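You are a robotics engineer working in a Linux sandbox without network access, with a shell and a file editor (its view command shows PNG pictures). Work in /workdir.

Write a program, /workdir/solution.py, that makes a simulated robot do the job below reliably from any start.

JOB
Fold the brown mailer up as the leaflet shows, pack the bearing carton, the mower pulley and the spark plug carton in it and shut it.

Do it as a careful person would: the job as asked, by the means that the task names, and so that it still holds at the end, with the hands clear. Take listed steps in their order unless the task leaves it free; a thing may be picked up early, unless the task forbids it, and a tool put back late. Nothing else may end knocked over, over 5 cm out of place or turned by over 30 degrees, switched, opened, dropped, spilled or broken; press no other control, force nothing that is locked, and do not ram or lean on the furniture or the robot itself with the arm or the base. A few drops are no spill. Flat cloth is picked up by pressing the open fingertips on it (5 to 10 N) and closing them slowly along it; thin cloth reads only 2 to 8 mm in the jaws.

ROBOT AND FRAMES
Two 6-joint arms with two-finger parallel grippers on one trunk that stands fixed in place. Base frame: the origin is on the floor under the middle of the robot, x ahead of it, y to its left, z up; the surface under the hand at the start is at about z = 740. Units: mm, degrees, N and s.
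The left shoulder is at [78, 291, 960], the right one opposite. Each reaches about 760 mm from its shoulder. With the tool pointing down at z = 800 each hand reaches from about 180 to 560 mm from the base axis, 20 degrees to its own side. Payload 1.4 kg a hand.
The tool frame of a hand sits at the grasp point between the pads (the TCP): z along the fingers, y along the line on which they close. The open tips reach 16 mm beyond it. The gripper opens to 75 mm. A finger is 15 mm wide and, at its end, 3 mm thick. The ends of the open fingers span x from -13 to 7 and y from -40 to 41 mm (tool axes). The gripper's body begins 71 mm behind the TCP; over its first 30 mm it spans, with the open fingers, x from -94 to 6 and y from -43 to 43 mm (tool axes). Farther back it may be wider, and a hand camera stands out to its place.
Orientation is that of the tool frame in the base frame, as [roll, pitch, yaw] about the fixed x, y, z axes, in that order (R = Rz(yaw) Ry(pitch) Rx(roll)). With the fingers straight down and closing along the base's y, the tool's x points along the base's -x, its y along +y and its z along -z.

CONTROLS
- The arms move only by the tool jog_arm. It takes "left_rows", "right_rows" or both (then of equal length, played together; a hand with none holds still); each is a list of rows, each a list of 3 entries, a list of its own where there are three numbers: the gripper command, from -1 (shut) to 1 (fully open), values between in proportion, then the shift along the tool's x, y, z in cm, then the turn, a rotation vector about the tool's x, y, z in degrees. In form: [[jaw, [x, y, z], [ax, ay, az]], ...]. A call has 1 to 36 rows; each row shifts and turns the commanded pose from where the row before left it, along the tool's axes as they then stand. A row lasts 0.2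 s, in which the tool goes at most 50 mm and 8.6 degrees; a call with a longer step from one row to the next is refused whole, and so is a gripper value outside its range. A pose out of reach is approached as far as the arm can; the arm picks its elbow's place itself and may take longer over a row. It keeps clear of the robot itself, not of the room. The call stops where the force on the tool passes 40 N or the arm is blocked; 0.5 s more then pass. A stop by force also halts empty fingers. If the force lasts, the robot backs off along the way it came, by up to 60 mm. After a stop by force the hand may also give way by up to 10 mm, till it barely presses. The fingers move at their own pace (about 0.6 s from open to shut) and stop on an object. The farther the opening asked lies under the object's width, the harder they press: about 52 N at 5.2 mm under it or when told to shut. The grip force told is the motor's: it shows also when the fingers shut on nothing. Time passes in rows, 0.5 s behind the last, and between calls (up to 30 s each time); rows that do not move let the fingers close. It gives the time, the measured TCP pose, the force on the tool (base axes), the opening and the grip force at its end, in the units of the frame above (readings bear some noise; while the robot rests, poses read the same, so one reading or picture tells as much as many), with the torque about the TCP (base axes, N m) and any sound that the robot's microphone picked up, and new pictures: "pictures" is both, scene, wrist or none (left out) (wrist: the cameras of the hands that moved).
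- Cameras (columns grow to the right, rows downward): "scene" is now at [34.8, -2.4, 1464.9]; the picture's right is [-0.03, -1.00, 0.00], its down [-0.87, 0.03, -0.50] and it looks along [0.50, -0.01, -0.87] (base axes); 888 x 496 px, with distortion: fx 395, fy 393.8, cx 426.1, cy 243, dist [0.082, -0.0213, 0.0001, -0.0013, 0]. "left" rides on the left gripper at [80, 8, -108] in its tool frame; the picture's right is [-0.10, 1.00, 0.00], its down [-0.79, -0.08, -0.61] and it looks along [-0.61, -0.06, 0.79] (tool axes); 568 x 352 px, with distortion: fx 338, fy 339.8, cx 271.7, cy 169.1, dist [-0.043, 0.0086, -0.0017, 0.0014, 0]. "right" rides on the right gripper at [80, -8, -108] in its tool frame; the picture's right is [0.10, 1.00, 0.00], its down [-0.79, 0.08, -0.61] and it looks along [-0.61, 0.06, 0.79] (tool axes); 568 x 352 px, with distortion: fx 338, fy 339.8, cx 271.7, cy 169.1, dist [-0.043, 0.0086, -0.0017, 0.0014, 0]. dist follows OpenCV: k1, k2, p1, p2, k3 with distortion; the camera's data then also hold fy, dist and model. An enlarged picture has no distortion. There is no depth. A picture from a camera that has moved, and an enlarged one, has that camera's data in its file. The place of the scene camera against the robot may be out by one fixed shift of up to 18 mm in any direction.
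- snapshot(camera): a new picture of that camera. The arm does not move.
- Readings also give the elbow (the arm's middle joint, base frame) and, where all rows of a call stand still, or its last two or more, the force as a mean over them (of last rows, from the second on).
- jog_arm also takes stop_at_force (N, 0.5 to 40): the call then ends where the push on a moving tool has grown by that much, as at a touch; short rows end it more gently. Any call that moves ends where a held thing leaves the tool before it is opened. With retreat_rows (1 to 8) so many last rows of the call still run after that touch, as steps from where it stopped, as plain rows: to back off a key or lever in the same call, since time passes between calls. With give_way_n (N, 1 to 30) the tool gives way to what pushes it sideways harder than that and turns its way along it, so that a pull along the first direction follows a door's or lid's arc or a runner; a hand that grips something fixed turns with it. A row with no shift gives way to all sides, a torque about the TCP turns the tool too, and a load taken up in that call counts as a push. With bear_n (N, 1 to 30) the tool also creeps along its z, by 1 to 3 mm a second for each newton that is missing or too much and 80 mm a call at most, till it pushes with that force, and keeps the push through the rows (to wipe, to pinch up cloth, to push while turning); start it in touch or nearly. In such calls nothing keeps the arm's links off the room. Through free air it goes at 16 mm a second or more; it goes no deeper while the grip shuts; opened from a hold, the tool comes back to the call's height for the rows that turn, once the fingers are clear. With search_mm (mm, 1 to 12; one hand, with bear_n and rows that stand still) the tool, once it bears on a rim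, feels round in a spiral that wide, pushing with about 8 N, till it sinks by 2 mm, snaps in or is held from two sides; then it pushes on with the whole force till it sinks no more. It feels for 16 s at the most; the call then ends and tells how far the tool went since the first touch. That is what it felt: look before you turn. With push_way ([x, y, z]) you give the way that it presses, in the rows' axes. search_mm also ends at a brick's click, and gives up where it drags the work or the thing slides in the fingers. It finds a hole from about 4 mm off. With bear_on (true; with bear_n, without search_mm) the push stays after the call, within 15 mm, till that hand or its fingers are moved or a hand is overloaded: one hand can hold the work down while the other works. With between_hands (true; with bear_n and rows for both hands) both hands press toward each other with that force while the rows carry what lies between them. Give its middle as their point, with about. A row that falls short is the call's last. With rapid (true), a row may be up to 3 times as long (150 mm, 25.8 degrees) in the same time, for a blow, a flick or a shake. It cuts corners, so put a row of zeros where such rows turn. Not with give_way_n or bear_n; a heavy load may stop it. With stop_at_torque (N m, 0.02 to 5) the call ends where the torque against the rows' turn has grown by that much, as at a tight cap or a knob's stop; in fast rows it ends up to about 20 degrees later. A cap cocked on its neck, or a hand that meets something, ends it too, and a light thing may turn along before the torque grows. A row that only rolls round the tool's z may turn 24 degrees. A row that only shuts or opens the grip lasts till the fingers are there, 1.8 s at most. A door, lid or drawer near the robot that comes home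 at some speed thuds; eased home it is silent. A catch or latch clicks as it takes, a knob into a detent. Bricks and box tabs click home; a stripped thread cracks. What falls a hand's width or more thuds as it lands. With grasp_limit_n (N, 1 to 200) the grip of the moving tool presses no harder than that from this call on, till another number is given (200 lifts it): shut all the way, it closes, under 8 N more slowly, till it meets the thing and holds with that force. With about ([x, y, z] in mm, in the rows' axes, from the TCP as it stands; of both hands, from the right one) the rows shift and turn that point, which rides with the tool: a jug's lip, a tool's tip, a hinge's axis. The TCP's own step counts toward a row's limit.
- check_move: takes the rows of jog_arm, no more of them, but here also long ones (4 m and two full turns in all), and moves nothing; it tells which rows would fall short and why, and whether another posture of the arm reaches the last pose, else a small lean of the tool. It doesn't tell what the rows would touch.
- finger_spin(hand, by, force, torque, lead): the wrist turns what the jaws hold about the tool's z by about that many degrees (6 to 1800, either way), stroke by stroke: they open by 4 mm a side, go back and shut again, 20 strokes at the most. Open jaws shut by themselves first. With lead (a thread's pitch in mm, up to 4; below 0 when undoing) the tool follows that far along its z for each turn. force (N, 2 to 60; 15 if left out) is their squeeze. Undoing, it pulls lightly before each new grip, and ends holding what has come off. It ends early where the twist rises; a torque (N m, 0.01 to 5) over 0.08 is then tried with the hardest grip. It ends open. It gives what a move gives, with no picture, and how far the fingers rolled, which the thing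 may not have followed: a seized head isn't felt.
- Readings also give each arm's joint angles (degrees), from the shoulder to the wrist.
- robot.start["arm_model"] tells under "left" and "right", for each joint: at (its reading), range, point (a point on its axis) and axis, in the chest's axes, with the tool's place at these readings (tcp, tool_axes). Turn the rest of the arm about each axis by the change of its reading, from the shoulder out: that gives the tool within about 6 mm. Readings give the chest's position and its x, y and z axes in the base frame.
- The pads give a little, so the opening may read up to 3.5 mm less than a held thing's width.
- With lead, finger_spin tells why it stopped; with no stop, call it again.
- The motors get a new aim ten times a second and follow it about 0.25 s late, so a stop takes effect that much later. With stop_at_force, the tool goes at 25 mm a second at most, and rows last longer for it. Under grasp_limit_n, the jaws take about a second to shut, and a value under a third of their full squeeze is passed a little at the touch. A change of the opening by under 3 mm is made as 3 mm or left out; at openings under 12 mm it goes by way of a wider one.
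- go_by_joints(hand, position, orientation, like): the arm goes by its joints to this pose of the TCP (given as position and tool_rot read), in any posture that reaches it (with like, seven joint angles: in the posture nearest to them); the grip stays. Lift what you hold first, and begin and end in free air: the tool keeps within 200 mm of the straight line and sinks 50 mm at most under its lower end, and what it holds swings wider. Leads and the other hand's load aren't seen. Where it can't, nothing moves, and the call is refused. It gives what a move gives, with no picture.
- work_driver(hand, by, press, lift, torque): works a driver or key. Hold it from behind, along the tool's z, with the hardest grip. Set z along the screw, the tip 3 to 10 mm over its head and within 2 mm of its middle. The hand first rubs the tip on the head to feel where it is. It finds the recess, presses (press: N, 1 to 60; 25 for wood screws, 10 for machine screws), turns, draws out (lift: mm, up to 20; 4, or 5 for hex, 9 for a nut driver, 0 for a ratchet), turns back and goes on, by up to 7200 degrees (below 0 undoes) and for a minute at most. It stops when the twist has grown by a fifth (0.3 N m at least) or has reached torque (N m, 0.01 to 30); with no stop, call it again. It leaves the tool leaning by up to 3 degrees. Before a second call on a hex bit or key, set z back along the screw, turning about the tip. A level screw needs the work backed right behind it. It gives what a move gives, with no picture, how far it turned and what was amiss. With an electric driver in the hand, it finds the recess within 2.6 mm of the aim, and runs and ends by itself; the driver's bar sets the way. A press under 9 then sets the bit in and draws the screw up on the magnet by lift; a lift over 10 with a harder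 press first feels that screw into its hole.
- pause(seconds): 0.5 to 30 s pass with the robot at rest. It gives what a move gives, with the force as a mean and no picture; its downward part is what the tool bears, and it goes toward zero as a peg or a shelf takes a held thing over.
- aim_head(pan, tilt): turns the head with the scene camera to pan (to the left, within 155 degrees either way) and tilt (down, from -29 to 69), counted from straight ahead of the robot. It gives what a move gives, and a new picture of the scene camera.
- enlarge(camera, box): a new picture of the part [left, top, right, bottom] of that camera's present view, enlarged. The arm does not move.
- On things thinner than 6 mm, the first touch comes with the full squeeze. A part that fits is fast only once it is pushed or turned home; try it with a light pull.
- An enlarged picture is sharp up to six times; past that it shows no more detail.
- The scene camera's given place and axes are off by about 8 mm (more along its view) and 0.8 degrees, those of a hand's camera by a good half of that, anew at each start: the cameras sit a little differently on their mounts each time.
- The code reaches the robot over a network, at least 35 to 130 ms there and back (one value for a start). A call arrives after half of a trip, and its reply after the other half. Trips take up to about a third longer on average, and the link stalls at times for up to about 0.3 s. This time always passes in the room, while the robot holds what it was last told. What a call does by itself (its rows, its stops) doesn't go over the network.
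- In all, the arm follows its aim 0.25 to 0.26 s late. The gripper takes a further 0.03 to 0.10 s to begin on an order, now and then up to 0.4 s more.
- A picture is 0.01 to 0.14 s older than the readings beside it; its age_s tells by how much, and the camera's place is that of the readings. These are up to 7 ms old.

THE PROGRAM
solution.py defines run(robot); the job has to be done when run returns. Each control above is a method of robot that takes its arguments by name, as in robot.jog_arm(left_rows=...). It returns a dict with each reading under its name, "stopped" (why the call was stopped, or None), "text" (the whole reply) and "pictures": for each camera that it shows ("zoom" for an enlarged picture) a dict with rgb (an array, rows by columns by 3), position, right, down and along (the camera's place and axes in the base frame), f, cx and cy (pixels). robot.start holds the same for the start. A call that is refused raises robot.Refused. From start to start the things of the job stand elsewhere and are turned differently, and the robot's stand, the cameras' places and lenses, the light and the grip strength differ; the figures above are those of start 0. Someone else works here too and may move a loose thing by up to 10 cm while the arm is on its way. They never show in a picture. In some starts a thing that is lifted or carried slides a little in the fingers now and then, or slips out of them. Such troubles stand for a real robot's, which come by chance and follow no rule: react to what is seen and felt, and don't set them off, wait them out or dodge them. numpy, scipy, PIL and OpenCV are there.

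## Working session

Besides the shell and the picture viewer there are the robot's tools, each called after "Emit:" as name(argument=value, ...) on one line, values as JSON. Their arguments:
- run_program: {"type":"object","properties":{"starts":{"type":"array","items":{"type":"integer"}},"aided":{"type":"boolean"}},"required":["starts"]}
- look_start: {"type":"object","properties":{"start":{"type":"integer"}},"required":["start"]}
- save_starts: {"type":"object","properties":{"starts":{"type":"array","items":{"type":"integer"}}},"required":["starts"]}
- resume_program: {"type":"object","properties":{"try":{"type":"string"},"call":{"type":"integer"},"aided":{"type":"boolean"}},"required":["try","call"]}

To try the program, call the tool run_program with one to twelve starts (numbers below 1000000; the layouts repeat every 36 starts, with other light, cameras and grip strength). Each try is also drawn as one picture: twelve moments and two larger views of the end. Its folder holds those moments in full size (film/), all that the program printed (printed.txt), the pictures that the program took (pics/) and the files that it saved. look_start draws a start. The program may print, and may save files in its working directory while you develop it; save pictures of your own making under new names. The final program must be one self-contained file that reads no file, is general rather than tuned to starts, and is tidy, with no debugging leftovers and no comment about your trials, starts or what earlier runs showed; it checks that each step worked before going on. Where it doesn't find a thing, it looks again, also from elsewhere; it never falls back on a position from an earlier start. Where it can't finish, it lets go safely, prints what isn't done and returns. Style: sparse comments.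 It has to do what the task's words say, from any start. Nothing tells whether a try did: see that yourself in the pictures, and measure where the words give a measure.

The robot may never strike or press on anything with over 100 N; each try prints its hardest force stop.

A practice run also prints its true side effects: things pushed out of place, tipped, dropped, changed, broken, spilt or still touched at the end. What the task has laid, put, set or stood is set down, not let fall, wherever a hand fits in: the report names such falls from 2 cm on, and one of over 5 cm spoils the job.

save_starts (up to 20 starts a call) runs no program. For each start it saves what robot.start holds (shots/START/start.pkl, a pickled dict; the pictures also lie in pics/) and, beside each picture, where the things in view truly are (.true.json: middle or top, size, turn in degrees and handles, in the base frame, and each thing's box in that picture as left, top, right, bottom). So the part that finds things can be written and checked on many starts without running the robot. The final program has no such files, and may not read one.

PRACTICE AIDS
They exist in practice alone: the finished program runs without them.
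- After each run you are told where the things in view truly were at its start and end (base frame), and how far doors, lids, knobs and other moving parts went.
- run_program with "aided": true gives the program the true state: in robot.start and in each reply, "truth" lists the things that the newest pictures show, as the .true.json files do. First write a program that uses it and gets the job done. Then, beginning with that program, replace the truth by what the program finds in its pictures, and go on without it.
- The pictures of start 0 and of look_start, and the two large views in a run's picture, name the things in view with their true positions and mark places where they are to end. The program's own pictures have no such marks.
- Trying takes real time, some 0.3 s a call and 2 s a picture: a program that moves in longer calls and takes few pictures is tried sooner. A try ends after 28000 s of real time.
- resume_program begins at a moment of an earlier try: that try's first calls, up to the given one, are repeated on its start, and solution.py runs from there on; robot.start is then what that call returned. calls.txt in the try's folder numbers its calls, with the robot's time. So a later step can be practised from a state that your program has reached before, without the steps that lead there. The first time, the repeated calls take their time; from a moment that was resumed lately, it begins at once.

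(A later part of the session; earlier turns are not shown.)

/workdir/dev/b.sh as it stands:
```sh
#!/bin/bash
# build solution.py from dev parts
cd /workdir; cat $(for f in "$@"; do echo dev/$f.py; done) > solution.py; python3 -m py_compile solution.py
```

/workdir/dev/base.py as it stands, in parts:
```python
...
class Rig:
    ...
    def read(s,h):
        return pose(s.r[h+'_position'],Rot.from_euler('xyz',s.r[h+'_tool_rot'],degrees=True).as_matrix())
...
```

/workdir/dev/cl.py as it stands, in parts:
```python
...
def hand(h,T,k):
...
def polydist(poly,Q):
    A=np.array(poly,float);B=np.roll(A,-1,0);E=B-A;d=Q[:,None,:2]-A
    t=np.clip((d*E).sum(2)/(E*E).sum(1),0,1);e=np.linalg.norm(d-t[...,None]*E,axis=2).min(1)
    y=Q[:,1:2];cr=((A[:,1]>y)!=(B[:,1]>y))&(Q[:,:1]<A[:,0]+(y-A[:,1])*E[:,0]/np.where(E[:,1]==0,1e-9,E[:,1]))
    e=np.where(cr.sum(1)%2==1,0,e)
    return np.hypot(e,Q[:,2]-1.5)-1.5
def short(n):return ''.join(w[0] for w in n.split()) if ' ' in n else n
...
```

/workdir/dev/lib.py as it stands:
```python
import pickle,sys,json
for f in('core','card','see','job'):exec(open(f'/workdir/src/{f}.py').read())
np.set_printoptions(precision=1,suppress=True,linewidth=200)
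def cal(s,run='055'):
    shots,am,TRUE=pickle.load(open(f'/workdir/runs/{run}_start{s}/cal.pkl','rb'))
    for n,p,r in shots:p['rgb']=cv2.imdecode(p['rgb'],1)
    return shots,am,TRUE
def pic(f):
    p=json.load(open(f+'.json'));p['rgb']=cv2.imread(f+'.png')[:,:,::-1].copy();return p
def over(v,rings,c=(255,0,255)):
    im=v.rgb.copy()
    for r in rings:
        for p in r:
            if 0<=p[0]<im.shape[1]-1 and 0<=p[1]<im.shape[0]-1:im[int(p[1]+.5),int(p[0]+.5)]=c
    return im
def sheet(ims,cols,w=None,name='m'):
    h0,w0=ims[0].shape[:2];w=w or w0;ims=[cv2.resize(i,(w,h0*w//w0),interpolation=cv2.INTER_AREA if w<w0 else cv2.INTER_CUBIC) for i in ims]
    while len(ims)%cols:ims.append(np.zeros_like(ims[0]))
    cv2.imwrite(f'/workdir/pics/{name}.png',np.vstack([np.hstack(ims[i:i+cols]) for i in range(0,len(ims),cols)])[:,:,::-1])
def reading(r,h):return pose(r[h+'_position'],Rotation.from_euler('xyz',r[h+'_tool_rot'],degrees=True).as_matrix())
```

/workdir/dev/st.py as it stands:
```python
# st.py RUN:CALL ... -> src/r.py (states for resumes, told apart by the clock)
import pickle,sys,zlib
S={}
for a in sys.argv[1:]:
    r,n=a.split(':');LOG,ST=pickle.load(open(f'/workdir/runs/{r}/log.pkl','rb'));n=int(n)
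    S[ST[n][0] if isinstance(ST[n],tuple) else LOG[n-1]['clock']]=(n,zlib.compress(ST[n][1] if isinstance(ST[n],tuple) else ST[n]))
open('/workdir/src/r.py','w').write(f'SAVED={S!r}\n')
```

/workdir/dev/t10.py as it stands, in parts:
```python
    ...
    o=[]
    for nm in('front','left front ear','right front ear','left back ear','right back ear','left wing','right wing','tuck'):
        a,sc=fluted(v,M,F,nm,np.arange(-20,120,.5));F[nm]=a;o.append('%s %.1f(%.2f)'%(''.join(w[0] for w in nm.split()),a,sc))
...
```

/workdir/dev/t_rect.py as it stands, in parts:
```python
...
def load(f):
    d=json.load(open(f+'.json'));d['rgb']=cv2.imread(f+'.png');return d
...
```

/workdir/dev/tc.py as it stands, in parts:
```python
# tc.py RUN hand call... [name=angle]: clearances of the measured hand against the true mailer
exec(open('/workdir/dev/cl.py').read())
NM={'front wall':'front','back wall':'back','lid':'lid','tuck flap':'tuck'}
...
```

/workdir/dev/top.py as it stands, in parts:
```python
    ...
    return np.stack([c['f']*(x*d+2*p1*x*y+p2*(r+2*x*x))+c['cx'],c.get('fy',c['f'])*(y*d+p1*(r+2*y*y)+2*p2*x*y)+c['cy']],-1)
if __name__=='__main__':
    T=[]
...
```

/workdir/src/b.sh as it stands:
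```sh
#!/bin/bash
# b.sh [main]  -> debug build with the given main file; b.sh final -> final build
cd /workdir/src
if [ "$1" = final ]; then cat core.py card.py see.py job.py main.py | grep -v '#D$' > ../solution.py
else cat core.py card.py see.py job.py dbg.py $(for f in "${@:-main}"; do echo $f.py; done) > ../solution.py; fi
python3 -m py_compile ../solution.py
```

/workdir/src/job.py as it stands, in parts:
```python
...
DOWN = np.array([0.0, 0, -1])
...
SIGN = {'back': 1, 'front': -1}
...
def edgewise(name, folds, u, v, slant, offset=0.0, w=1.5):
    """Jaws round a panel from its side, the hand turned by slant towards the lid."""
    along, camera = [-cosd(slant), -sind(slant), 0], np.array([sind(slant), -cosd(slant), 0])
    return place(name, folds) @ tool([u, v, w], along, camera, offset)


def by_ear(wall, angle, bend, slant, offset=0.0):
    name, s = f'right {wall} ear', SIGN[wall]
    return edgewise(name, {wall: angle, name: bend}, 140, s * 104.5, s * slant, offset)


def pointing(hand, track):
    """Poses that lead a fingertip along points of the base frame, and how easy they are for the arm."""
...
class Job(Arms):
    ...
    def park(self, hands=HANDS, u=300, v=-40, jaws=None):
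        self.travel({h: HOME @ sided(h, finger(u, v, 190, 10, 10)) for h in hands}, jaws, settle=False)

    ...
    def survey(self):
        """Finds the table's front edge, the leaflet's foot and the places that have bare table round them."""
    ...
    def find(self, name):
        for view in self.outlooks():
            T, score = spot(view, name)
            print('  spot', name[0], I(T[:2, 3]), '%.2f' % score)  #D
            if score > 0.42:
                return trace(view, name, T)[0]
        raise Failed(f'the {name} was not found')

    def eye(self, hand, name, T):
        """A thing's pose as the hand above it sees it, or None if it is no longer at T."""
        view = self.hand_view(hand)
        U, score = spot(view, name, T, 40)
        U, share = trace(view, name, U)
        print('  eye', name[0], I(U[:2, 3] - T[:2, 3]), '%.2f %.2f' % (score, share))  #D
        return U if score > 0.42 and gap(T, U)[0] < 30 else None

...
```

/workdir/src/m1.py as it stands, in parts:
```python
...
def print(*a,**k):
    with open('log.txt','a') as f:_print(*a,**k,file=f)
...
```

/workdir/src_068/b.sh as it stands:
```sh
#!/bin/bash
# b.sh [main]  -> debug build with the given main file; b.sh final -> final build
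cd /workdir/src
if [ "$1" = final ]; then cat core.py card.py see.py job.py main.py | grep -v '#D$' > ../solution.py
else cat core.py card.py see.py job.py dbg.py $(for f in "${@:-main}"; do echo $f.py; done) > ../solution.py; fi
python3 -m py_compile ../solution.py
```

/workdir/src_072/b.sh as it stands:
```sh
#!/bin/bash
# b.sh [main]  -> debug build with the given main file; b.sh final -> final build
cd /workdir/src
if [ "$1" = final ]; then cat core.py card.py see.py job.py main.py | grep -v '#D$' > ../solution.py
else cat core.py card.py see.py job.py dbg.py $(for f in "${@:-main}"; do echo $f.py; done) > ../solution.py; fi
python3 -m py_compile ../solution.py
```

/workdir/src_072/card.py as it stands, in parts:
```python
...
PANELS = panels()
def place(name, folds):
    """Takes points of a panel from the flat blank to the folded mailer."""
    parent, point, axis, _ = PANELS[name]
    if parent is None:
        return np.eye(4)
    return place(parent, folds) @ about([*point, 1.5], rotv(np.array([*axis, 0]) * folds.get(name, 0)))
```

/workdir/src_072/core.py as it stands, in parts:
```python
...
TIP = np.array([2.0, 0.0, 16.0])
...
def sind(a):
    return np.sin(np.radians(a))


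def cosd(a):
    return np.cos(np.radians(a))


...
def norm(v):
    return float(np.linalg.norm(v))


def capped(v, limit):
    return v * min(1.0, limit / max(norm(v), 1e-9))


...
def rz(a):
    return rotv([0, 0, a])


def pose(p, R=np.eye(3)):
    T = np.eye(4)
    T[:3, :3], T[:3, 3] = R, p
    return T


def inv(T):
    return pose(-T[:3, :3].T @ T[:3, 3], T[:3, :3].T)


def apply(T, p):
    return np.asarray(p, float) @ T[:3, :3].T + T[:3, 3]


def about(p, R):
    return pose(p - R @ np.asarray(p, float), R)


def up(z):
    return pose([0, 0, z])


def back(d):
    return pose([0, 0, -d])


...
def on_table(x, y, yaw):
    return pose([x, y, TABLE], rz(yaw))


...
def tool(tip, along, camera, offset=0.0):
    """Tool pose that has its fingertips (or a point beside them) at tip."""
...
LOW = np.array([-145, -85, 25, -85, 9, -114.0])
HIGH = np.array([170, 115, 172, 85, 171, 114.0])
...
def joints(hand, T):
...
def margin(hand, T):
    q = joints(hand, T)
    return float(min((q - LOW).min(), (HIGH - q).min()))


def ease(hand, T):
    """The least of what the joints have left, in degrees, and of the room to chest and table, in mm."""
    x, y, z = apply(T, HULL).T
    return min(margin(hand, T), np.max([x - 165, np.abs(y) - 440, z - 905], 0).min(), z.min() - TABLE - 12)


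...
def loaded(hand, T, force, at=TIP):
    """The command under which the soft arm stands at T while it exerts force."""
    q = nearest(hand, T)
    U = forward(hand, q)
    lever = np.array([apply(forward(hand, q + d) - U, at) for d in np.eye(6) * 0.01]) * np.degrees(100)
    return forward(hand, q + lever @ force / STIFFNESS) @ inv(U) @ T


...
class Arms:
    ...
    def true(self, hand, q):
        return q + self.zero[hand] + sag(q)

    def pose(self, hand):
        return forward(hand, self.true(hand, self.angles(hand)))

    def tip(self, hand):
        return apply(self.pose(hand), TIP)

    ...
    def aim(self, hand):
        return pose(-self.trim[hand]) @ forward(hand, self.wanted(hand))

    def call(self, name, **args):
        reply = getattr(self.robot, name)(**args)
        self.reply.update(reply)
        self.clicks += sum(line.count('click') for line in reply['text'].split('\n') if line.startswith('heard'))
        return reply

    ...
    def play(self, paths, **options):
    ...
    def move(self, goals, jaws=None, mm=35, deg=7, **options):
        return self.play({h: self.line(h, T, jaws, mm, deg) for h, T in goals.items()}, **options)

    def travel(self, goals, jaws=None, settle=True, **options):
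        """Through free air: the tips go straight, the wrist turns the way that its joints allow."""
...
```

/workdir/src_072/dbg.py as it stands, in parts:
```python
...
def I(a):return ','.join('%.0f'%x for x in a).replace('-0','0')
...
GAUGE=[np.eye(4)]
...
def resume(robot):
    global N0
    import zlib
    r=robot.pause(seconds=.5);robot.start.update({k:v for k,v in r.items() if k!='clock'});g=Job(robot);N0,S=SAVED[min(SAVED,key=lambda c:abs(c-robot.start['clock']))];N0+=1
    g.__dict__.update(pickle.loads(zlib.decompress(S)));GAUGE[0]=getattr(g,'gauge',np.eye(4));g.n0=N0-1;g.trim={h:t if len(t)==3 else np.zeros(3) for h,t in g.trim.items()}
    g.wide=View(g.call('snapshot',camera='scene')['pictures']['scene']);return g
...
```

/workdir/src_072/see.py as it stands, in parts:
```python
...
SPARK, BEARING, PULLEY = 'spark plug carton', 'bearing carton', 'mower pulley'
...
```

View /workdir/pics/m.png

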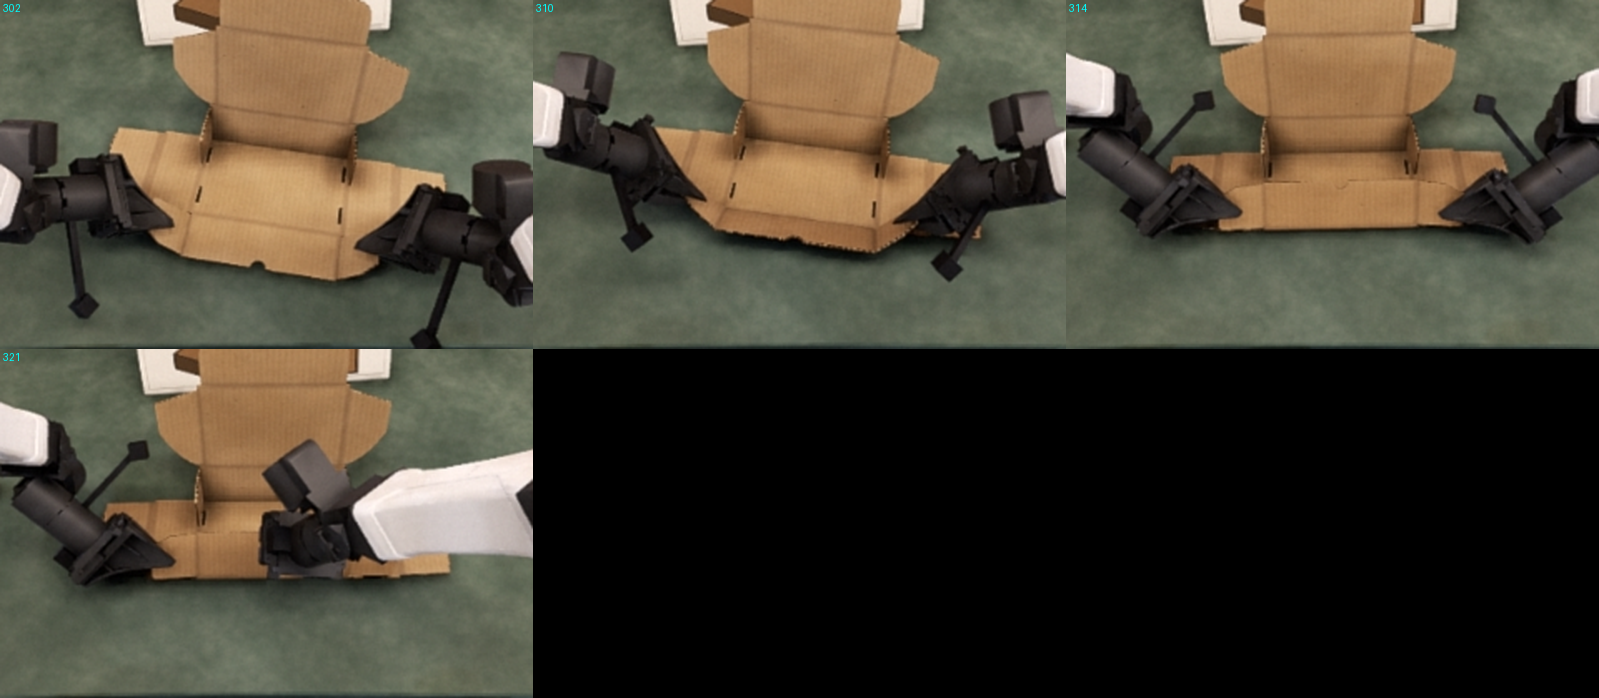

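```bash
cd /workdir; cat > dev/w1.py <<'EOF'
exec(open('/workdir/dev/cl.py').read())
import itertools
def clr(h,M,T,j,ang,skip):
    T=M@T;P=hand(h,T,j);best=(99,'')
    for part,X in P.items():
        Y=apply(inv(M),X);best=min(best,(Y[:,2].min()-3,part+'/table'))
        for n in PANELS:
            Q=place(n,ang)
            if (Q[2,2]>.999 and abs(Q[2,3])<1) or(part[0]=='f' and n in skip) or n.startswith('left'):continue
            best=min(best,(polydist(PANELS[n][3],apply(inv(Q),Y)).min(),part+'/'+short(n)))
        if part!='arm':best=min(best,(np.linalg.norm(np.maximum(0,np.c_[X[:,0]-155,X[:,2]-895]),axis=1).min()-15,part+'/chest'))
    return best
def G(wall,a,bend,slant,u=140,r=38,flip=False):
    name,s=f'right {wall} ear',SIGN[wall]
    T=edgewise(name,{wall:a,name:bend},u,s*(66.5+r),s*slant)
    return T@about(TIP,rz(180)) if flip else T
if __name__=='__main__':
  wall=sys.argv[1];A=float(sys.argv[2])
  for flip in(False,True):
   for bend in(-20,-30,-45,-60,-75):
    out=[]
    for slant in range(-30,121,15):
        T=G(wall,A,bend,slant,flip=flip)
        ms=[(margin('right',on_table(x,0,-90)@T),x) for x in range(330,481,15)]
        m,x=max(ms)
        if m<2:continue
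        ang={wall:A,f'right {wall} ear':bend}
        if wall=='front':ang.update({'back':80,'right back ear':88})
        c=clr('right',on_table(x,0,-90),T,3,ang,(f'right {wall} ear',))
        xs=[x for mm,x in ms if mm>2]
        out.append('f%d m%.0f x%d(%d-%d) %.0f %s'%(slant,m,x,xs[0],xs[-1],*c))
    print('flip' if flip else '',bend,' | '.join(out))
EOF
python3 dev/w1.py front 152; echo; python3 dev/w1.py back 152
```

```text
 -20 
 -30 
 -45 
 -60 
 -75 
flip -20 f-15 m14 x480(420-480) -23 cam/table | f0 m10 x480(330-480) -1 cam/table | f15 m16 x480(330-480) 21 f-/table | f30 m24 x405(330-480) 22 f-/table | f45 m21 x330(330-405) -0 body/rw | f60 m5 x330(330-330) -1 body/rw
flip -30 f-15 m25 x465(375-480) -4 cam/table | f0 m22 x360(330-480) 22 cam/table | f15 m25 x330(330-480) 27 f-/table | f30 m30 x435(330-480) 23 body/rw | f45 m29 x330(330-435) -1 body/rw | f60 m10 x330(330-360) -1 body/rw
flip -45 f-15 m32 x480(360-480) 22 cam/table | f0 m40 x450(330-480) 33 f-/table | f15 m40 x390(330-480) 33 f+/front | f30 m42 x420(330-480) 24 body/rw | f45 m36 x330(330-465) -1 body/rw | f60 m15 x330(330-375) -1 body/lid
flip -60 f-30 m16 x480(420-480) 7 cam/table | f-15 m31 x480(360-480) 32 f-/front | f0 m47 x480(330-480) 34 f-/front | f15 m56 x450(330-480) 33 f-/front | f30 m53 x360(330-480) 27 body/rw | f45 m38 x330(330-480) 1 body/rw | f60 m17 x330(330-390) -1 body/lid
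flip -75 f-30 m23 x480(375-480) 19 cam/table | f-15 m35 x480(330-480) 32 f-/front | f0 m51 x480(330-480) 34 f-/front | f15 m61 x450(330-480) 33 f-/front | f30 m52 x345(330-480) 31 body/rw | f45 m35 x330(330-480) 5 body/rw | f60 m16 x330(330-390) -1 body/lid

 -20 f45 m12 x360(330-480) -1 f+/rw | f60 m17 x405(345-480) -1 body/rw | f75 m21 x435(330-480) -1 f-/rw | f90 m25 x435(330-480) -1 f-/rw | f105 m28 x450(330-480) -19 body/table | f120 m15 x480(330-480) -37 body/table
 -30 f45 m5 x330(330-360) -1 body/rw | f60 m12 x360(330-480) -1 f+/rw | f75 m17 x375(330-480) -8 wrist/chest | f90 m21 x330(330-480) -15 wrist/chest | f105 m23 x390(330-480) -27 body/table | f120 m13 x450(330-480) -46 body/table
 -45 f60 m3 x330(330-330) -1 f+/rw | f75 m10 x330(330-390) -15 wrist/chest | f90 m14 x330(330-405) -15 wrist/chest | f105 m14 x330(330-390) -35 body/table
 -60 
 -75 
flip -20 f0 m12 x330(330-420) -30 body/table | f15 m16 x480(330-480) -12 body/table | f30 m26 x480(330-480) 7 body/table | f45 m41 x420(330-480) 14 cam/rw | f60 m42 x480(330-480) -1 cam/rw | f75 m31 x480(345-480) -1 cam/rw | f90 m25 x480(345-480) -1 cam/rw | f105 m24 x480(330-480) -1 cam/lid | f120 m20 x480(375-480) -9 cam/table
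flip -30 f0 m21 x360(330-420) -11 body/table | f15 m24 x330(330-480) 11 body/table | f30 m33 x330(330-480) 29 f-/table | f45 m46 x420(330-480) 19 cam/rw | f60 m50 x480(330-480) 1 cam/rw | f75 m40 x480(330-480) -1 cam/rw | f90 m29 x480(330-480) -1 body/rw | f105 m21 x480(330-480) -1 cam/rw | f120 m15 x480(330-480) -23 cam/table
flip -45 f0 m24 x330(330-390) 17 body/table | f15 m38 x405(330-480) 32 f+/back | f30 m45 x330(330-480) 31 f+/back | f45 m55 x420(330-480) 27 cam/rw | f60 m57 x480(330-480) 4 cam/rw | f75 m46 x480(330-480) -1 cam/rw | f90 m34 x480(330-480) -1 cam/rw | f105 m18 x480(330-480) -11 cam/table
flip -60 f0 m16 x330(330-375) 34 f-/back | f15 m41 x330(330-450) 32 f-/back | f30 m57 x345(330-480) 31 f-/back | f45 m66 x435(330-480) 30 f-/back | f60 m65 x480(330-480) 6 cam/rw | f75 m51 x480(330-480) -1 cam/rw | f90 m39 x480(330-480) -0 cam/rw | f105 m15 x480(375-480) -20 cam/table
flip -75 f0 m7 x330(330-330) 34 f-/back | f15 m30 x330(330-420) 32 f-/back | f30 m50 x330(330-480) 31 f-/back | f45 m64 x390(330-480) 30 f+/back | f60 m73 x480(330-480) 7 cam/rw | f75 m57 x480(330-480) -1 cam/rw | f90 m43 x480(330-480) -1 cam/lid | f105 m14 x480(390-480) -24 cam/table
```

```bash
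cd /workdir; cat > dev/w2.py <<'EOF'
exec(open('/workdir/dev/w1.py').read().split("if __name__")[0])
wall=sys.argv[1];x=float(sys.argv[2])
for slant in map(float,sys.argv[3:]):
  for bend in (20,0,-15,-30):
    out=[]
    for A in (55,65,75,90,105,120,135,150,160):
        T=G(wall,A,bend,slant,flip=True);M=on_table(x,0,-90)
        q=joints('right',M@T);mm=np.minimum(q-LOW,HIGH-q)
        ang={wall:A,f'right {wall} ear':bend}
        if wall=='front':ang.update({'back':80,'right back ear':88})
        c=clr('right',M,T,3,ang,(f'right {wall} ear',))
        out.append('%d:m%.0f(%d) %.0f%s'%(A,mm.min(),mm.argmin()+1,c[0],'' if c[0]>20 else ' '+c[1]))
    print('f%d b%d'%(slant,bend),' | '.join(out))
EOF
python3 dev/w2.py front 430 0 15 30; echo; python3 dev/w2.py back 365 15 30 45
```

```text
f0 b20 55:m-63(6) -23 cam/table | 65:m-64(6) -36 cam/table | 75:m-65(6) -47 cam/table | 90:m-66(6) -62 cam/table | 105:m-65(6) -81 cam/table | 120:m-72(4) -95 cam/table | 135:m-94(4) -103 cam/table | 150:m-103(4) -126 wrist/table | 160:m-80(4) -149 wrist/table
f0 b0 55:m-31(6) -54 cam/table | 65:m-41(6) -58 cam/table | 75:m-51(6) -61 cam/table | 90:m-66(6) -62 cam/table | 105:m-51(6) -65 cam/table | 120:m-36(6) -64 cam/table | 135:m-30(4) -59 cam/table | 150:m-33(4) -50 cam/table | 160:m-35(4) -42 cam/table
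f0 b-15 55:m-95(4) -81 cam/table | 65:m-82(4) -78 cam/table | 75:m-67(4) -73 cam/table | 90:m-40(4) -62 cam/table | 105:m-8(4) -54 cam/table | 120:m4(5) -44 cam/table | 135:m4(5) -30 cam/table | 150:m5(5) -15 cam/table | 160:m5(5) -4 cam/table
f0 b-30 55:m-94(4) -106 cam/table | 65:m-87(4) -97 cam/table | 75:m-78(4) -85 cam/table | 90:m-57(4) -62 cam/table | 105:m-26(4) -44 cam/table | 120:m8(4) -24 cam/table | 135:m22(5) -3 cam/table | 150:m22(5) 19 cam/table | 160:m21(5) 23
f15 b20 55:m-27(6) 9 cam/table | 65:m-27(6) -2 cam/table | 75:m-28(6) -13 cam/table | 90:m-29(6) -28 cam/table | 105:m-30(6) -47 cam/table | 120:m-42(4) -64 cam/table | 135:m-68(4) -78 cam/table | 150:m-78(4) -88 cam/table | 160:m-85(4) -92 cam/table
f15 b0 55:m5(5) -26 cam/table | 65:m6(5) -27 cam/table | 75:m6(5) -28 cam/table | 90:m6(5) -28 cam/table | 105:m6(5) -32 cam/table | 120:m6(5) -35 cam/table | 135:m6(4) -35 cam/table | 150:m-14(4) -33 cam/table | 160:m-29(4) -30 cam/table
f15 b-15 55:m-48(4) -52 cam/table | 65:m-27(4) -46 cam/table | 75:m-3(4) -40 cam/table | 90:m13(5) -28 cam/table | 105:m12(5) -20 cam/table | 120:m12(5) -12 cam/table | 135:m12(5) -2 cam/table | 150:m12(5) 7 cam/table | 160:m12(5) 5 body/table
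f15 b-30 55:m-79(4) -77 cam/table | 65:m-68(4) -64 cam/table | 75:m-49(4) -50 cam/table | 90:m-11(4) -28 cam/table | 105:m15(3) -9 cam/table | 120:m27(5) 10 cam/table | 135:m26(5) 29 | 150:m25(5) 27 | 160:m24(5) 23
f30 b20 55:m1(6) 31 | 65:m0(6) 32 | 75:m-1(6) 25 | 90:m-3(6) 11 cam/table | 105:m-5(6) -11 cam/table | 120:m-21(4) -33 cam/table | 135:m-52(4) -52 cam/table | 150:m-63(4) -68 cam/table | 160:m-70(4) -79 cam/table
f30 b0 55:m10(3) 6 cam/table | 65:m17(3) 7 cam/table | 75:m23(5) 9 cam/table | 90:m21(5) 11 cam/table | 105:m20(5) 5 cam/table | 120:m19(5) -1 cam/table | 135:m3(4) -8 cam/table | 150:m-23(4) -14 cam/table | 160:m-45(4) -18 body/table
f30 b-15 55:m-28(4) -22 cam/table | 65:m2(4) -15 wrist/chest | 75:m11(3) -4 cam/table | 90:m24(3) 11 cam/table | 105:m26(5) 17 cam/table | 120:m24(5) 23 | 135:m23(5) 26 | 150:m13(4) 20 f-/table | 160:m-3(4) 11 body/table
f30 b-30 55:m-65(4) -47 cam/table | 65:m-42(4) -32 cam/table | 75:m-10(4) -15 wrist/chest | 90:m11(3) 11 cam/table | 105:m26(3) 30 | 120:m35(5) 32 | 135:m32(5) 32 | 150:m31(5) 26 | 160:m19(4) 12 body/rw

f15 b20 55:m-25(6) -25 body/table | 65:m-25(6) -29 body/table | 75:m-25(6) -32 body/table | 90:m-26(6) -34 body/table | 105:m-28(6) -57 body/table | 120:m-29(6) -75 body/table | 135:m-42(4) -90 body/table | 150:m-54(4) -125 wrist/table | 160:m-60(4) -149 wrist/table
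f15 b0 55:m9(5) -54 body/table | 65:m8(5) -50 body/table | 75:m8(5) -45 body/table | 90:m7(5) -34 body/table | 105:m5(5) -45 body/table | 120:m4(5) -53 body/table | 135:m3(5) -57 body/table | 150:m2(5) -57 body/table | 160:m2(5) -55 body/table
f15 b-15 55:m-49(4) -74 body/table | 65:m-42(4) -65 body/table | 75:m-26(4) -54 body/table | 90:m-3(4) -34 body/table | 105:m14(5) -35 body/table | 120:m13(5) -34 body/table | 135:m12(5) -30 body/table | 150:m11(5) -24 body/table | 160:m11(5) -19 body/table
f15 b-30 55:m-63(4) -93 body/table | 65:m-56(4) -78 body/table | 75:m-49(4) -62 body/table | 90:m-38(4) -34 body/table | 105:m-19(4) -25 body/table | 120:m10(4) -14 body/table | 135:m24(5) -3 body/table | 150:m24(5) 9 body/table | 160:m24(5) 17 body/table
f30 b20 55:m-10(6) 2 body/table | 65:m-10(6) 0 body/table | 75:m-10(6) -2 body/table | 90:m-10(6) -5 body/table | 105:m-10(6) -29 body/table | 120:m-11(6) -52 body/table | 135:m-26(4) -71 body/table | 150:m-43(4) -86 body/table | 160:m-51(4) -102 wrist/table
f30 b0 55:m9(4) -30 body/table | 65:m22(5) -23 body/table | 75:m22(5) -16 body/table | 90:m21(5) -5 body/table | 105:m20(5) -16 body/table | 120:m19(5) -27 body/table | 135:m18(5) -36 body/table | 150:m10(4) -42 body/table | 160:m-7(4) -45 body/table
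f30 b-15 55:m-36(4) -52 body/table | 65:m-20(4) -40 body/table | 75:m-1(4) -26 body/table | 90:m21(4) -5 body/table | 105:m25(5) -5 body/table | 120:m24(5) -6 body/table | 135:m23(5) -6 body/table | 150:m23(5) -6 body/table | 160:m22(5) -6 body/table
f30 b-30 55:m-48(4) -71 body/table | 65:m-41(4) -54 body/table | 75:m-34(4) -35 body/table | 90:m-16(4) -5 body/table | 105:m15(4) 6 body/table | 120:m32(5) 15 body/table | 135:m33(5) 24 | 150:m33(5) 29 | 160:m33(5) 24
f45 b20 55:m-5(6) 14 cam/rw | 65:m-5(6) 14 cam/rw | 75:m-6(6) 14 cam/rw | 90:m-6(6) 14 cam/rw | 105:m-6(6) 2 body/table | 120:m-5(6) -25 body/table | 135:m-19(4) -50 body/table | 150:m-40(4) -71 body/table | 160:m-50(4) -83 body/table
f45 b0 55:m3(4) -3 body/table | 65:m20(4) 6 body/table | 75:m24(6) 10 cam/rw | 90:m24(6) 10 cam/rw | 105:m24(6) 10 cam/rw | 120:m24(6) 2 body/table | 135:m24(6) -12 body/table | 150:m-2(4) -26 body/table | 160:m-20(4) -34 body/table
f45 b-15 55:m-31(4) -26 body/table | 65:m-11(4) -11 body/table | 75:m9(4) 5 body/table | 90:m33(4) 12 cam/rw | 105:m38(5) 12 cam/rw | 120:m38(5) 12 cam/rw | 135:m37(3) 12 cam/rw | 150:m27(3) 12 cam/rw | 160:m10(4) 7 body/table
f45 b-30 55:m-39(4) -46 body/table | 65:m-32(4) -26 body/table | 75:m-25(4) -4 body/table | 90:m8(4) 19 cam/rw | 105:m34(4) 19 cam/rw | 120:m44(5) 19 cam/rw | 135:m45(5) 19 cam/rw | 150:m34(3) 19 cam/rw | 160:m26(3) 19 cam/rw
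```

```bash
cd /workdir; head -40 runs/074_start12/log.txt | cut -c1-160; python3 - <<'EOF'
exec(open('/workdir/dev/lib.py').read())
LOG,ST=pickle.load(open('/workdir/runs/074_start12/log.pkl','rb'))
last=None
for i,e in enumerate(LOG[:110]):
    t=e['truth'].get(SPARK)
    c=(tuple(np.round(t['centre'])),round(t['yaw']),t.get('tilt')) if t else None
    if e['name']=='jog_arm' and i>25:
        p=apply(e['pose']['left'],TIP)-[0,0,740]
        if p[2]<40:print(i+1,'L',p.round(),e['pose']['left'][:3,2].round(2).tolist(),e['pose']['left'][:3,0].round(2).tolist())
    if c!=last:print(i+1,c);last=c
EOF
```

```text
cal 0.92 [-1.2 -1.1  0.8  0.4 -0.4  2.4] [ 0.5 -1.6  1.1 -2.5 -1.   1.8] [5.1 0.2 2. ]
== finding the mailer #28 27s (0,0,0,0/0)
  spot s 712,200 0.87
  spot b 416,372 0.83
  spot m 536,-380 0.84
  things 708,196 415,368 533,-376
  eye m -1,0 0.75 0.95
  spot s 712,200 0.87
  spot b 416,372 0.82
  spot m 528,-472 0.81
  things 708,196 415,369 527,-467
  eye b -5,-2 0.54 0.89
  spot s 712,200 0.87
  spot b 416,476 0.79
  spot m 528,-472 0.80
  things 708,196 415,470 526,-467
  eye s -4,1 0.65 0.95
 >> stopped in row 14 (left hand): the force on the tool passed its limit at 40 N (the readings are from after the stop)
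  spot s 712,200 0.88
  spot b 416,476 0.79
  spot m 528,-472 0.80
  things 708,196 415,470 527,-467
  eye s -4,1 0.70 0.92
  spot s 712,200 0.88
  spot b 416,476 0.79
  spot m 528,-472 0.81
  things 709,196 415,470 527,-467
  eye s -3,2 0.73 0.86
  spot s 712,200 0.89
  spot b 416,476 0.79
  spot m 528,-472 0.80
  things 709,197 415,470 527,-467
  eye s -5,2 0.71 0.84
  spot s 712,200 0.89
  spot b 416,476 0.79
  spot m 528,-472 0.81
  things 709,197 415,470 527,-467
  eye s -4,3 0.69 0.91
  spot s 712,200 0.88
  spot b 416,476 0.79
1 ((np.float64(711.0), np.float64(186.0), np.float64(749.0)), 78, 0)
46 L [412. 364.  34.] [0.17, 0.03, -0.98] [-0.97, -0.17, -0.18]
47 L [409. 363.  32.] [0.17, 0.03, -0.98] [-0.97, -0.17, -0.17]
48 L [406. 467.  15.] [0.19, 0.09, -0.98] [-0.88, -0.43, -0.21]
49 L [406. 467.  15.] [0.18, 0.08, -0.98] [-0.88, -0.43, -0.19]
57 L [705. 192.  34.] [0.74, -0.12, -0.66] [-0.23, 0.88, -0.41]
58 L [706. 194.  34.] [0.74, -0.12, -0.66] [-0.23, 0.88, -0.42]
59 L [706. 193.  32.] [0.74, -0.12, -0.66] [-0.23, 0.88, -0.41]
60 L [684. 229.   5.] [0.69, -0.06, -0.72] [-0.32, 0.87, -0.38]
60 ((np.float64(712.0), np.float64(187.0), np.float64(749.0)), 78, 0)
61 L [543. 449.   1.] [0.45, 0.1, -0.89] [-0.76, 0.56, -0.32]
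62 L [527. 473.   1.] [0.41, 0.11, -0.91] [-0.8, 0.52, -0.3]
70 L [703. 196.  29.] [0.72, -0.11, -0.68] [-0.25, 0.88, -0.41]
71 L [704. 194.  31.] [0.72, -0.11, -0.68] [-0.24, 0.88, -0.41]
72 L [706. 194.  33.] [0.72, -0.11, -0.68] [-0.24, 0.88, -0.41]
73 L [531. 459.   1.] [0.38, 0.12, -0.92] [-0.82, 0.51, -0.27]
74 L [531. 461.   0.] [0.32, 0.11, -0.94] [-0.83, 0.51, -0.22]
82 L [703. 197.  29.] [0.73, -0.11, -0.68] [-0.24, 0.88, -0.41]
83 L [707. 196.  31.] [0.73, -0.11, -0.68] [-0.24, 0.88, -0.41]
84 L [708. 196.  34.] [0.73, -0.11, -0.68] [-0.24, 0.88, -0.41]
85 L [533. 455.   1.] [0.38, 0.12, -0.92] [-0.81, 0.52, -0.27]
86 L [532. 460.   0.] [0.33, 0.1, -0.94] [-0.83, 0.51, -0.24]
94 L [702. 199.  27.] [0.72, -0.11, -0.68] [-0.25, 0.88, -0.41]
95 L [705. 196.  31.] [0.72, -0.11, -0.68] [-0.25, 0.88, -0.41]
96 L [707. 197.  33.] [0.72, -0.11, -0.68] [-0.25, 0.88, -0.41]
97 L [533. 454.   1.] [0.38, 0.11, -0.92] [-0.81, 0.51, -0.27]
97 ((np.float64(713.0), np.float64(188.0), np.float64(749.0)), 78, 0)
98 L [531. 462.   0.] [0.33, 0.1, -0.94] [-0.83, 0.5, -0.24]
106 L [702. 200.  30.] [0.72, -0.11, -0.68] [-0.25, 0.88, -0.41]
107 L [706. 198.  30.] [0.72, -0.11, -0.68] [-0.25, 0.88, -0.41]
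108 L [707. 198.  33.] [0.72, -0.11, -0.68] [-0.24, 0.88, -0.41]
109 L [536. 454.   0.] [0.39, 0.11, -0.92] [-0.81, 0.52, -0.28]
110 L [534. 461.  -0.] [0.34, 0.09, -0.94] [-0.83, 0.51, -0.25]
```

```bash
cd /workdir; python3 - <<'EOF'
import json,glob
for s in range(20):
    f=glob.glob(f'shots/{s}/pics/*scene*.true.json')[0]
    d=json.load(open(f));d=d if isinstance(d,list) else d.get('things',d)
    o=[]
    for t in d:
        if t['name'] in('spark plug carton','bearing carton','mower pulley','brown mailer') or 'leaflet' in t['name']:
            c=t.get('centre') or t.get('top');o.append('%s(%d,%d,%d)'%(t['name'][:2],c[0],c[1],t.get('yaw',0)))
    print(s,*o)
print([t['name'] for t in d])
EOF
```

```text
0 br(388,-12,-94) be(376,309,115) mo(463,-324,122) sp(600,239,174)
1 br(429,109,107) be(343,512,-20) mo(234,-258,72) sp(298,371,16)
2 br(371,-79,-80) be(492,233,-120) mo(397,-492,-57) sp(383,245,13)
3 br(335,138,-98) be(560,487,74) mo(289,-176,104) sp(519,373,127)
4 br(380,22,-113) be(474,450,149) mo(439,-238,-97) sp(417,341,128)
5 br(304,-58,-114) be(290,401,100) mo(356,-369,-23) sp(357,273,-131)
6 br(278,-77,-84) be(355,356,123) mo(202,-427,-24) sp(456,193,-27)
7 br(367,-46,-90) be(418,270,34) mo(452,-342,-23) sp(492,403,-170)
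8 br(392,139,-142) be(384,350,-32) mo(324,-265,59) sp(574,395,-29)
9 br(414,-40,-116) be(575,208,-22) mo(473,-323,-135) sp(521,380,-83)
10 br(404,58,-77) be(528,290,-109) mo(612,-262,143) sp(437,425,-170)
11 br(361,-31,-75) be(323,301,91) mo(471,-490,11) sp(646,334,-9)
12 br(451,-38,-122) be(418,362,-17) mo(528,-384,-104) sp(711,186,78)
13 br(477,-64,1) be(383,391,54) mo(388,-251,-158) sp(560,352,3)
14 br(404,30,-103) be(528,395,25) mo(522,-257,-150) sp(411,325,174)
15 br(438,21,-59) be(467,273,169) mo(386,-269,143) sp(412,408,97)
16 br(355,-42,-92) be(589,314,68) mo(491,-350,64) sp(554,194,170)
17 br(331,-66,-113) be(303,299,11) mo(298,-400,-26) sp(568,214,145)
18 br(395,31,-106) be(647,210,-154) mo(505,-436,0) sp(398,374,93)
19 br(328,70,-69) be(535,364,-177) mo(418,-434,130) sp(281,415,180)
['brown mailer', 'bearing carton', 'brown mailer inside', 'mower pulley', 'spark plug carton', 'brown mailer left wall top', 'brown mailer left inner wall', 'brown mailer left outer wall', 'brown mailer left back ear', 'brown mailer right front ear', 'brown mailer front wall', 'brown mailer right outer wall', 'brown mailer left front ear', 'brown mailer right wall top', 'brown mailer left lid wing', 'brown mailer right inner wall']
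```

```bash
cd /workdir; cat > src/m1.py <<'EOF'
def run(robot):
    g=resume(robot);g.survey();h='left'
    def say(t):
        g.call('snapshot',camera='scene');s=TRUE[SPARK];print(t,I(g.tip(h)-[0,0,740]),'aim',I(apply(g.aim(h),TIP)-[0,0,740]),'F',I(g.reply['left_ft_force']),'spark',I(s['centre']),I([s['yaw'],s.get('tilt',0)]))
    T=g.find(SPARK)
    above = pointing(h, [T[:3, 3] + [0, 0, 17]])[0][0] @ back(80)
    g.travel({h: [up(60) @ above, above]}, 0, settle=False)
    T=g.eye(h,SPARK,T);print('eye',I(T[:3,3]),'gauge',I(GAUGE[0][:3,3]),I(apply(GAUGE[0],TRUE[SPARK]['centre'])))
    start=T[:3,3]+[0,0,17];goal=np.array([530,460,start[2]]);start-=capped(goal-start,4)
    track=start + np.linspace(0, 1, int(norm(goal - start) / 12) + 3)[:, None] ** 1.4 * (goal - start)
    P=pointing(h,track)[0]
    g.travel({h:[up(70)@P[0],up(16)@P[0]]},0);say('above');g.call('snapshot',camera='left')
    g.play({h:[(up(8)@P[0],0),(P[0],0)]});say('down');g.call('snapshot',camera='left')
    for k in(.3,.6,1):g.play({h:[(loaded(h,P[0],DOWN*6*k),0)]});say('load')
    g.call('snapshot',camera='left')
    for T,way in list(zip(P[1:],np.diff(track,axis=0)))[:5]:
        g.play({h:[(loaded(h,T,6*(DOWN+capped(way,.33))),0)]});say('pull')
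    g.call('snapshot',camera='left')
EOF
python3 dev/st.py 074_start12:28; src/b.sh r m1
```

```text
(no output)
```

Emit:
resume_program(try="074_start12", call=28, aided=true)

```text
start 12: the program ran to its end; ended at 44 s after 32 calls; force stops 0; side effects: spares spark is still touched; picture: runs/075_start12/film.png
truly, at the start (base frame, mm): brown mailer middle [451.0, -38.0, 741.0], turned -122.0 degrees; bearing carton middle [418.0, 362.0, 748.0], turned -17.0 degrees; brown mailer inside top [454.0, -40.0, 743.0], turned -122.0 degrees; mower pulley middle [528.0, -384.0, 748.0], turned -104.0 degrees; spark plug carton middle [711.0, 186.0, 749.0], turned 78.0 degrees; brown mailer right outer wall middle [376.0, -159.0, 741.0], turned to 0.0 degrees (shut 90.0, open 0.0); brown mailer right wall top middle [357.0, -190.0, 741.0], turned to 0.0 degrees (shut 90.0, open 0.0); brown mailer right inner wall middle [338.0, -221.0, 741.0], turned to 0.0 degrees (shut 90.0, open 0.0); brown mailer right front ear middle [296.0, -101.0, 741.0], turned to -0.0 degrees (shut 90.0, open 0.0); brown mailer right back ear middle [464.0, -205.0, 741.0], turned to 0.0 degrees (shut 90.0, open 0.0); brown mailer front wall middle [366.0, 15.0, 741.0], turned to 0.0 degrees (shut 90.0, open 0.0); brown mailer back wall middle [536.0, -91.0, 741.0], turned to -0.0 degrees (shut 90.0, open 0.0); brown mailer right lid wing middle [556.0, -247.0, 741.0], turned to 0.0 degrees (shut 90.0, open 0.0); brown mailer left front ear middle [438.0, 129.0, 741.0], turned to -0.0 degrees (shut 90.0, open 0.0); brown mailer lid middle [620.0, -142.0, 741.0], turned to -0.0 degrees (shut 90.0, open 0.0); brown mailer left outer wall middle [526.0, 83.0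, 741.0], turned to 0.0 degrees (shut 90.0, open 0.0)
truly, at the end (base frame, mm): brown mailer middle [451.0, -38.0, 741.0], turned -122.0 degrees; bearing carton middle [418.0, 362.0, 748.0], turned -17.0 degrees; brown mailer inside top [454.0, -40.0, 743.0], turned -122.0 degrees; mower pulley middle [528.0, -384.0, 748.0], turned -104.0 degrees; spark plug carton middle [705.0, 195.0, 749.0], turned 79.0 degrees; brown mailer left inner wall middle [564.0, 145.0, 741.0], turned to 0.0 degrees (shut 90.0, open 0.0); brown mailer left wall top middle [545.0, 114.0, 741.0], turned to 0.0 degrees (shut 90.0, open 0.0); brown mailer left back ear middle [606.0, 25.0, 741.0], turned to 0.0 degrees (shut 90.0, open 0.0); brown mailer left outer wall middle [526.0, 83.0, 741.0], turned to 0.0 degrees (shut 90.0, open 0.0); brown mailer left lid wing middle [685.0, -39.0, 741.0], turned to 0.0 degrees (shut 90.0, open 0.0); brown mailer left front ear middle [438.0, 129.0, 741.0], turned to -0.0 degrees (shut 90.0, open 0.0); leaflet middle [898.0, 6.0, 873.0], turned -83.0 degrees; brown mailer right inner wall middle [338.0, -221.0, 741.0], turned to 0.0 degrees (shut 90.0, open 0.0); brown mailer back wall middle [536.0, -91.0, 741.0], turned to -0.0 degrees (shut 90.0, open 0.0); brown mailer right wall top middle [357.0, -190.0, 741.0], turned to 0.0 degrees (shut 90.0, open 0.0); brown mailer lid middle [620.0, -142.0, 741.0], turned to -0.0 degrees (shut 90.0, open 0.0)
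truly, parts that move: brown mailer right outer wall turns from 90 (shut) to 0 (open) degrees: 0 at the start, 0 to 0 on the way, 0 at the end; brown mailer right wall top turns from 90 (shut) to 0 (open) degrees: 0 at the start, 0 to 0 on the way, 0 at the end; brown mailer right inner wall turns from 90 (shut) to 0 (open) degrees: 0 at the start, 0 to 0 on the way, 0 at the end; brown mailer right front ear turns from 90 (shut) to 0 (open) degrees: -0 at the start, -0 to -0 on the way, -0 at the end; brown mailer right back ear turns from 90 (shut) to 0 (open) degrees: 0 at the start, 0 to 0 on the way, 0 at the end; brown mailer front wall turns from 90 (shut) to 0 (open) degrees: 0 at the start, 0 to 0 on the way, 0 at the end; brown mailer back wall turns from 90 (shut) to 0 (open) degrees: -0 at the start, -0 to -0 on the way, -0 at the end; brown mailer right lid wing turns from 90 (shut) to 0 (open) degrees: 0 at the start, 0 to 0 on the way, 0 at the end
  spot s 712,200 0.87
  eye s -3,1 0.67 0.94
eye 705,196,740 gauge 0,-2,0 707,197,749
above 707,194,32 aim 707,193,33 F 2,-1,2 spark 711,186,749 78,0
down 708,193,19 aim 707,193,17 F 4,-2,-2 spark 711,186,749 78,0
load 708,193,18 aim 695,195,-1 F 3,-1,2 spark 711,186,749 78,0
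load 708,192,17 aim 683,196,-18 F -1,1,5 spark 711,186,749 78,0
load 707,193,15 aim 665,199,-40 F 2,-1,6 spark 711,186,749 78,0
pull 707,196,16 aim 656,216,-46 F 6,-3,6 spark 711,186,749 78,0
pull 706,197,15 aim 653,220,-46 F 1,-1,5 spark 711,187,749 78,0
pull 702,206,16 aim 650,224,-45 F 2,-1,7 spark 711,187,749 78,0
pull 700,209,16 aim 646,230,-43 F 8,-3,3 spark 709,189,749 79,0
pull 695,216,16 aim 642,236,-42 F 3,-1,6 spark 705,195,749 79,0
```

```bash
cd /workdir; python3 - <<'EOF'
exec(open('/workdir/dev/lib.py').read())
for d in (560,600,640,680,710,740):
    o=[]
    for lean in (25,30,35,40,45,50,55,60):
        p=np.array([60+d,300,757.]);out=np.array([1.,0,0])
        o.append('%d:'%lean+'/'.join('%.0f'%ease('left',tool(p,out*sind(lean)+DOWN*cosd(lean),rz(r)@-out)) for r in(0,45,75)))
    print(d,*o)
EOF
```

```text
560 25:34/41/42 30:46/52/42 35:45/54/41 40:32/46/40 45:19/38/34 50:6/30/26 55:-8/21/17 60:-21/12/9
600 25:-6/15/29 30:23/32/41 35:37/43/41 40:32/46/40 45:19/38/34 50:6/30/26 55:-8/21/17 60:-21/12/9
640 25:-11/-11/-11 30:-11/-11/14 35:4/19/30 40:25/33/39 45:19/38/34 50:6/30/26 55:-8/21/17 60:-21/12/9
680 25:-11/-11/-11 30:-11/-11/-11 35:-11/-11/-11 40:-11/-11/14 45:4/19/28 50:6/30/26 55:-8/21/17 60:-21/12/9
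710 25:-11/-11/-11 30:-11/-11/-11 35:-11/-11/-11 40:-11/-11/-11 45:-11/-11/-11 50:-11/5/16 55:-8/21/17 60:-21/12/9
740 25:-11/-11/-11 30:-11/-11/-11 35:-11/-11/-11 40:-11/-11/-11 45:-11/-11/-11 50:-11/-11/-11 55:-11/-11/-11 60:-21/2/9
```

```bash
cd /workdir; cat > src/m1.py <<'EOF'
def run(robot):
    g=resume(robot);g.survey();h='left'
    def say(t):
        g.call('snapshot',camera='scene');s=TRUE[SPARK];print(t,I(g.tip(h)-[0,0,740]),'aim',I(apply(g.aim(h),TIP)-[0,0,740]),'spark',I(apply(GAUGE[0],s['centre'])),I([s['yaw'],s.get('tilt',0)]))
    def where():
        g.call('snapshot',camera='scene');return apply(GAUGE[0],TRUE[SPARK]['centre'])*[1,1,0]
    g.park(['left'],u=440,v=-80)
    start=np.array([707.,197,757]);goal=np.array([530,460,start[2]]);start-=capped(goal-start,4)
    track=start + np.linspace(0, 1, int(norm(goal - start) / 12) + 3)[:, None] ** 1.4 * (goal - start)
    def T0(p):
        out=(p-[60,300,0])*[1,1,0];out/=norm(out);return tool(p,out*sind(42)+DOWN*cosd(42),-out)
    P=[T0(p) for p in track]
    g.travel({h:[up(70)@P[0],up(16)@P[0]]},0);say('above')
    g.play({h:[(up(8)@P[0],0),(P[0],0)]+[(loaded(h,P[0],DOWN*6*k),0) for k in(.3,.6,1)]});say('load')
    for T,way in list(zip(P[1:],np.diff(track,axis=0)))[:6]:
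        g.play({h:[(loaded(h,T,6*(DOWN+capped(way,.33))),0)]});say('pull')
    g.move({h: [g.pose(h), up(70) @ g.pose(h)]}, mm=15, deg=4)
    g.park(['left'],u=440,v=-80)
    c=where();way=np.array([-.85,.53,0]);out=(c-[60,300,0]);out/=norm(out)
    start=c+out*(17+28)-way*0+[0,0,745]
    track=start+np.linspace(0,150,13)[:,None]*way
    P,e=pointing(h,track);print('ease',e)
    g.travel({h:[up(70)@P[0],up(20)@P[0]]},0);say('above')
    g.move({h:loaded(h,P[0],DOWN*1.5)},mm=8);say('down')
    for T in P[1:]:
        g.play({h:[(loaded(h,T,DOWN*1.5+way*1.5),0)]});say('hook')
EOF
src/b.sh r m1
```

```text
(no output)
```

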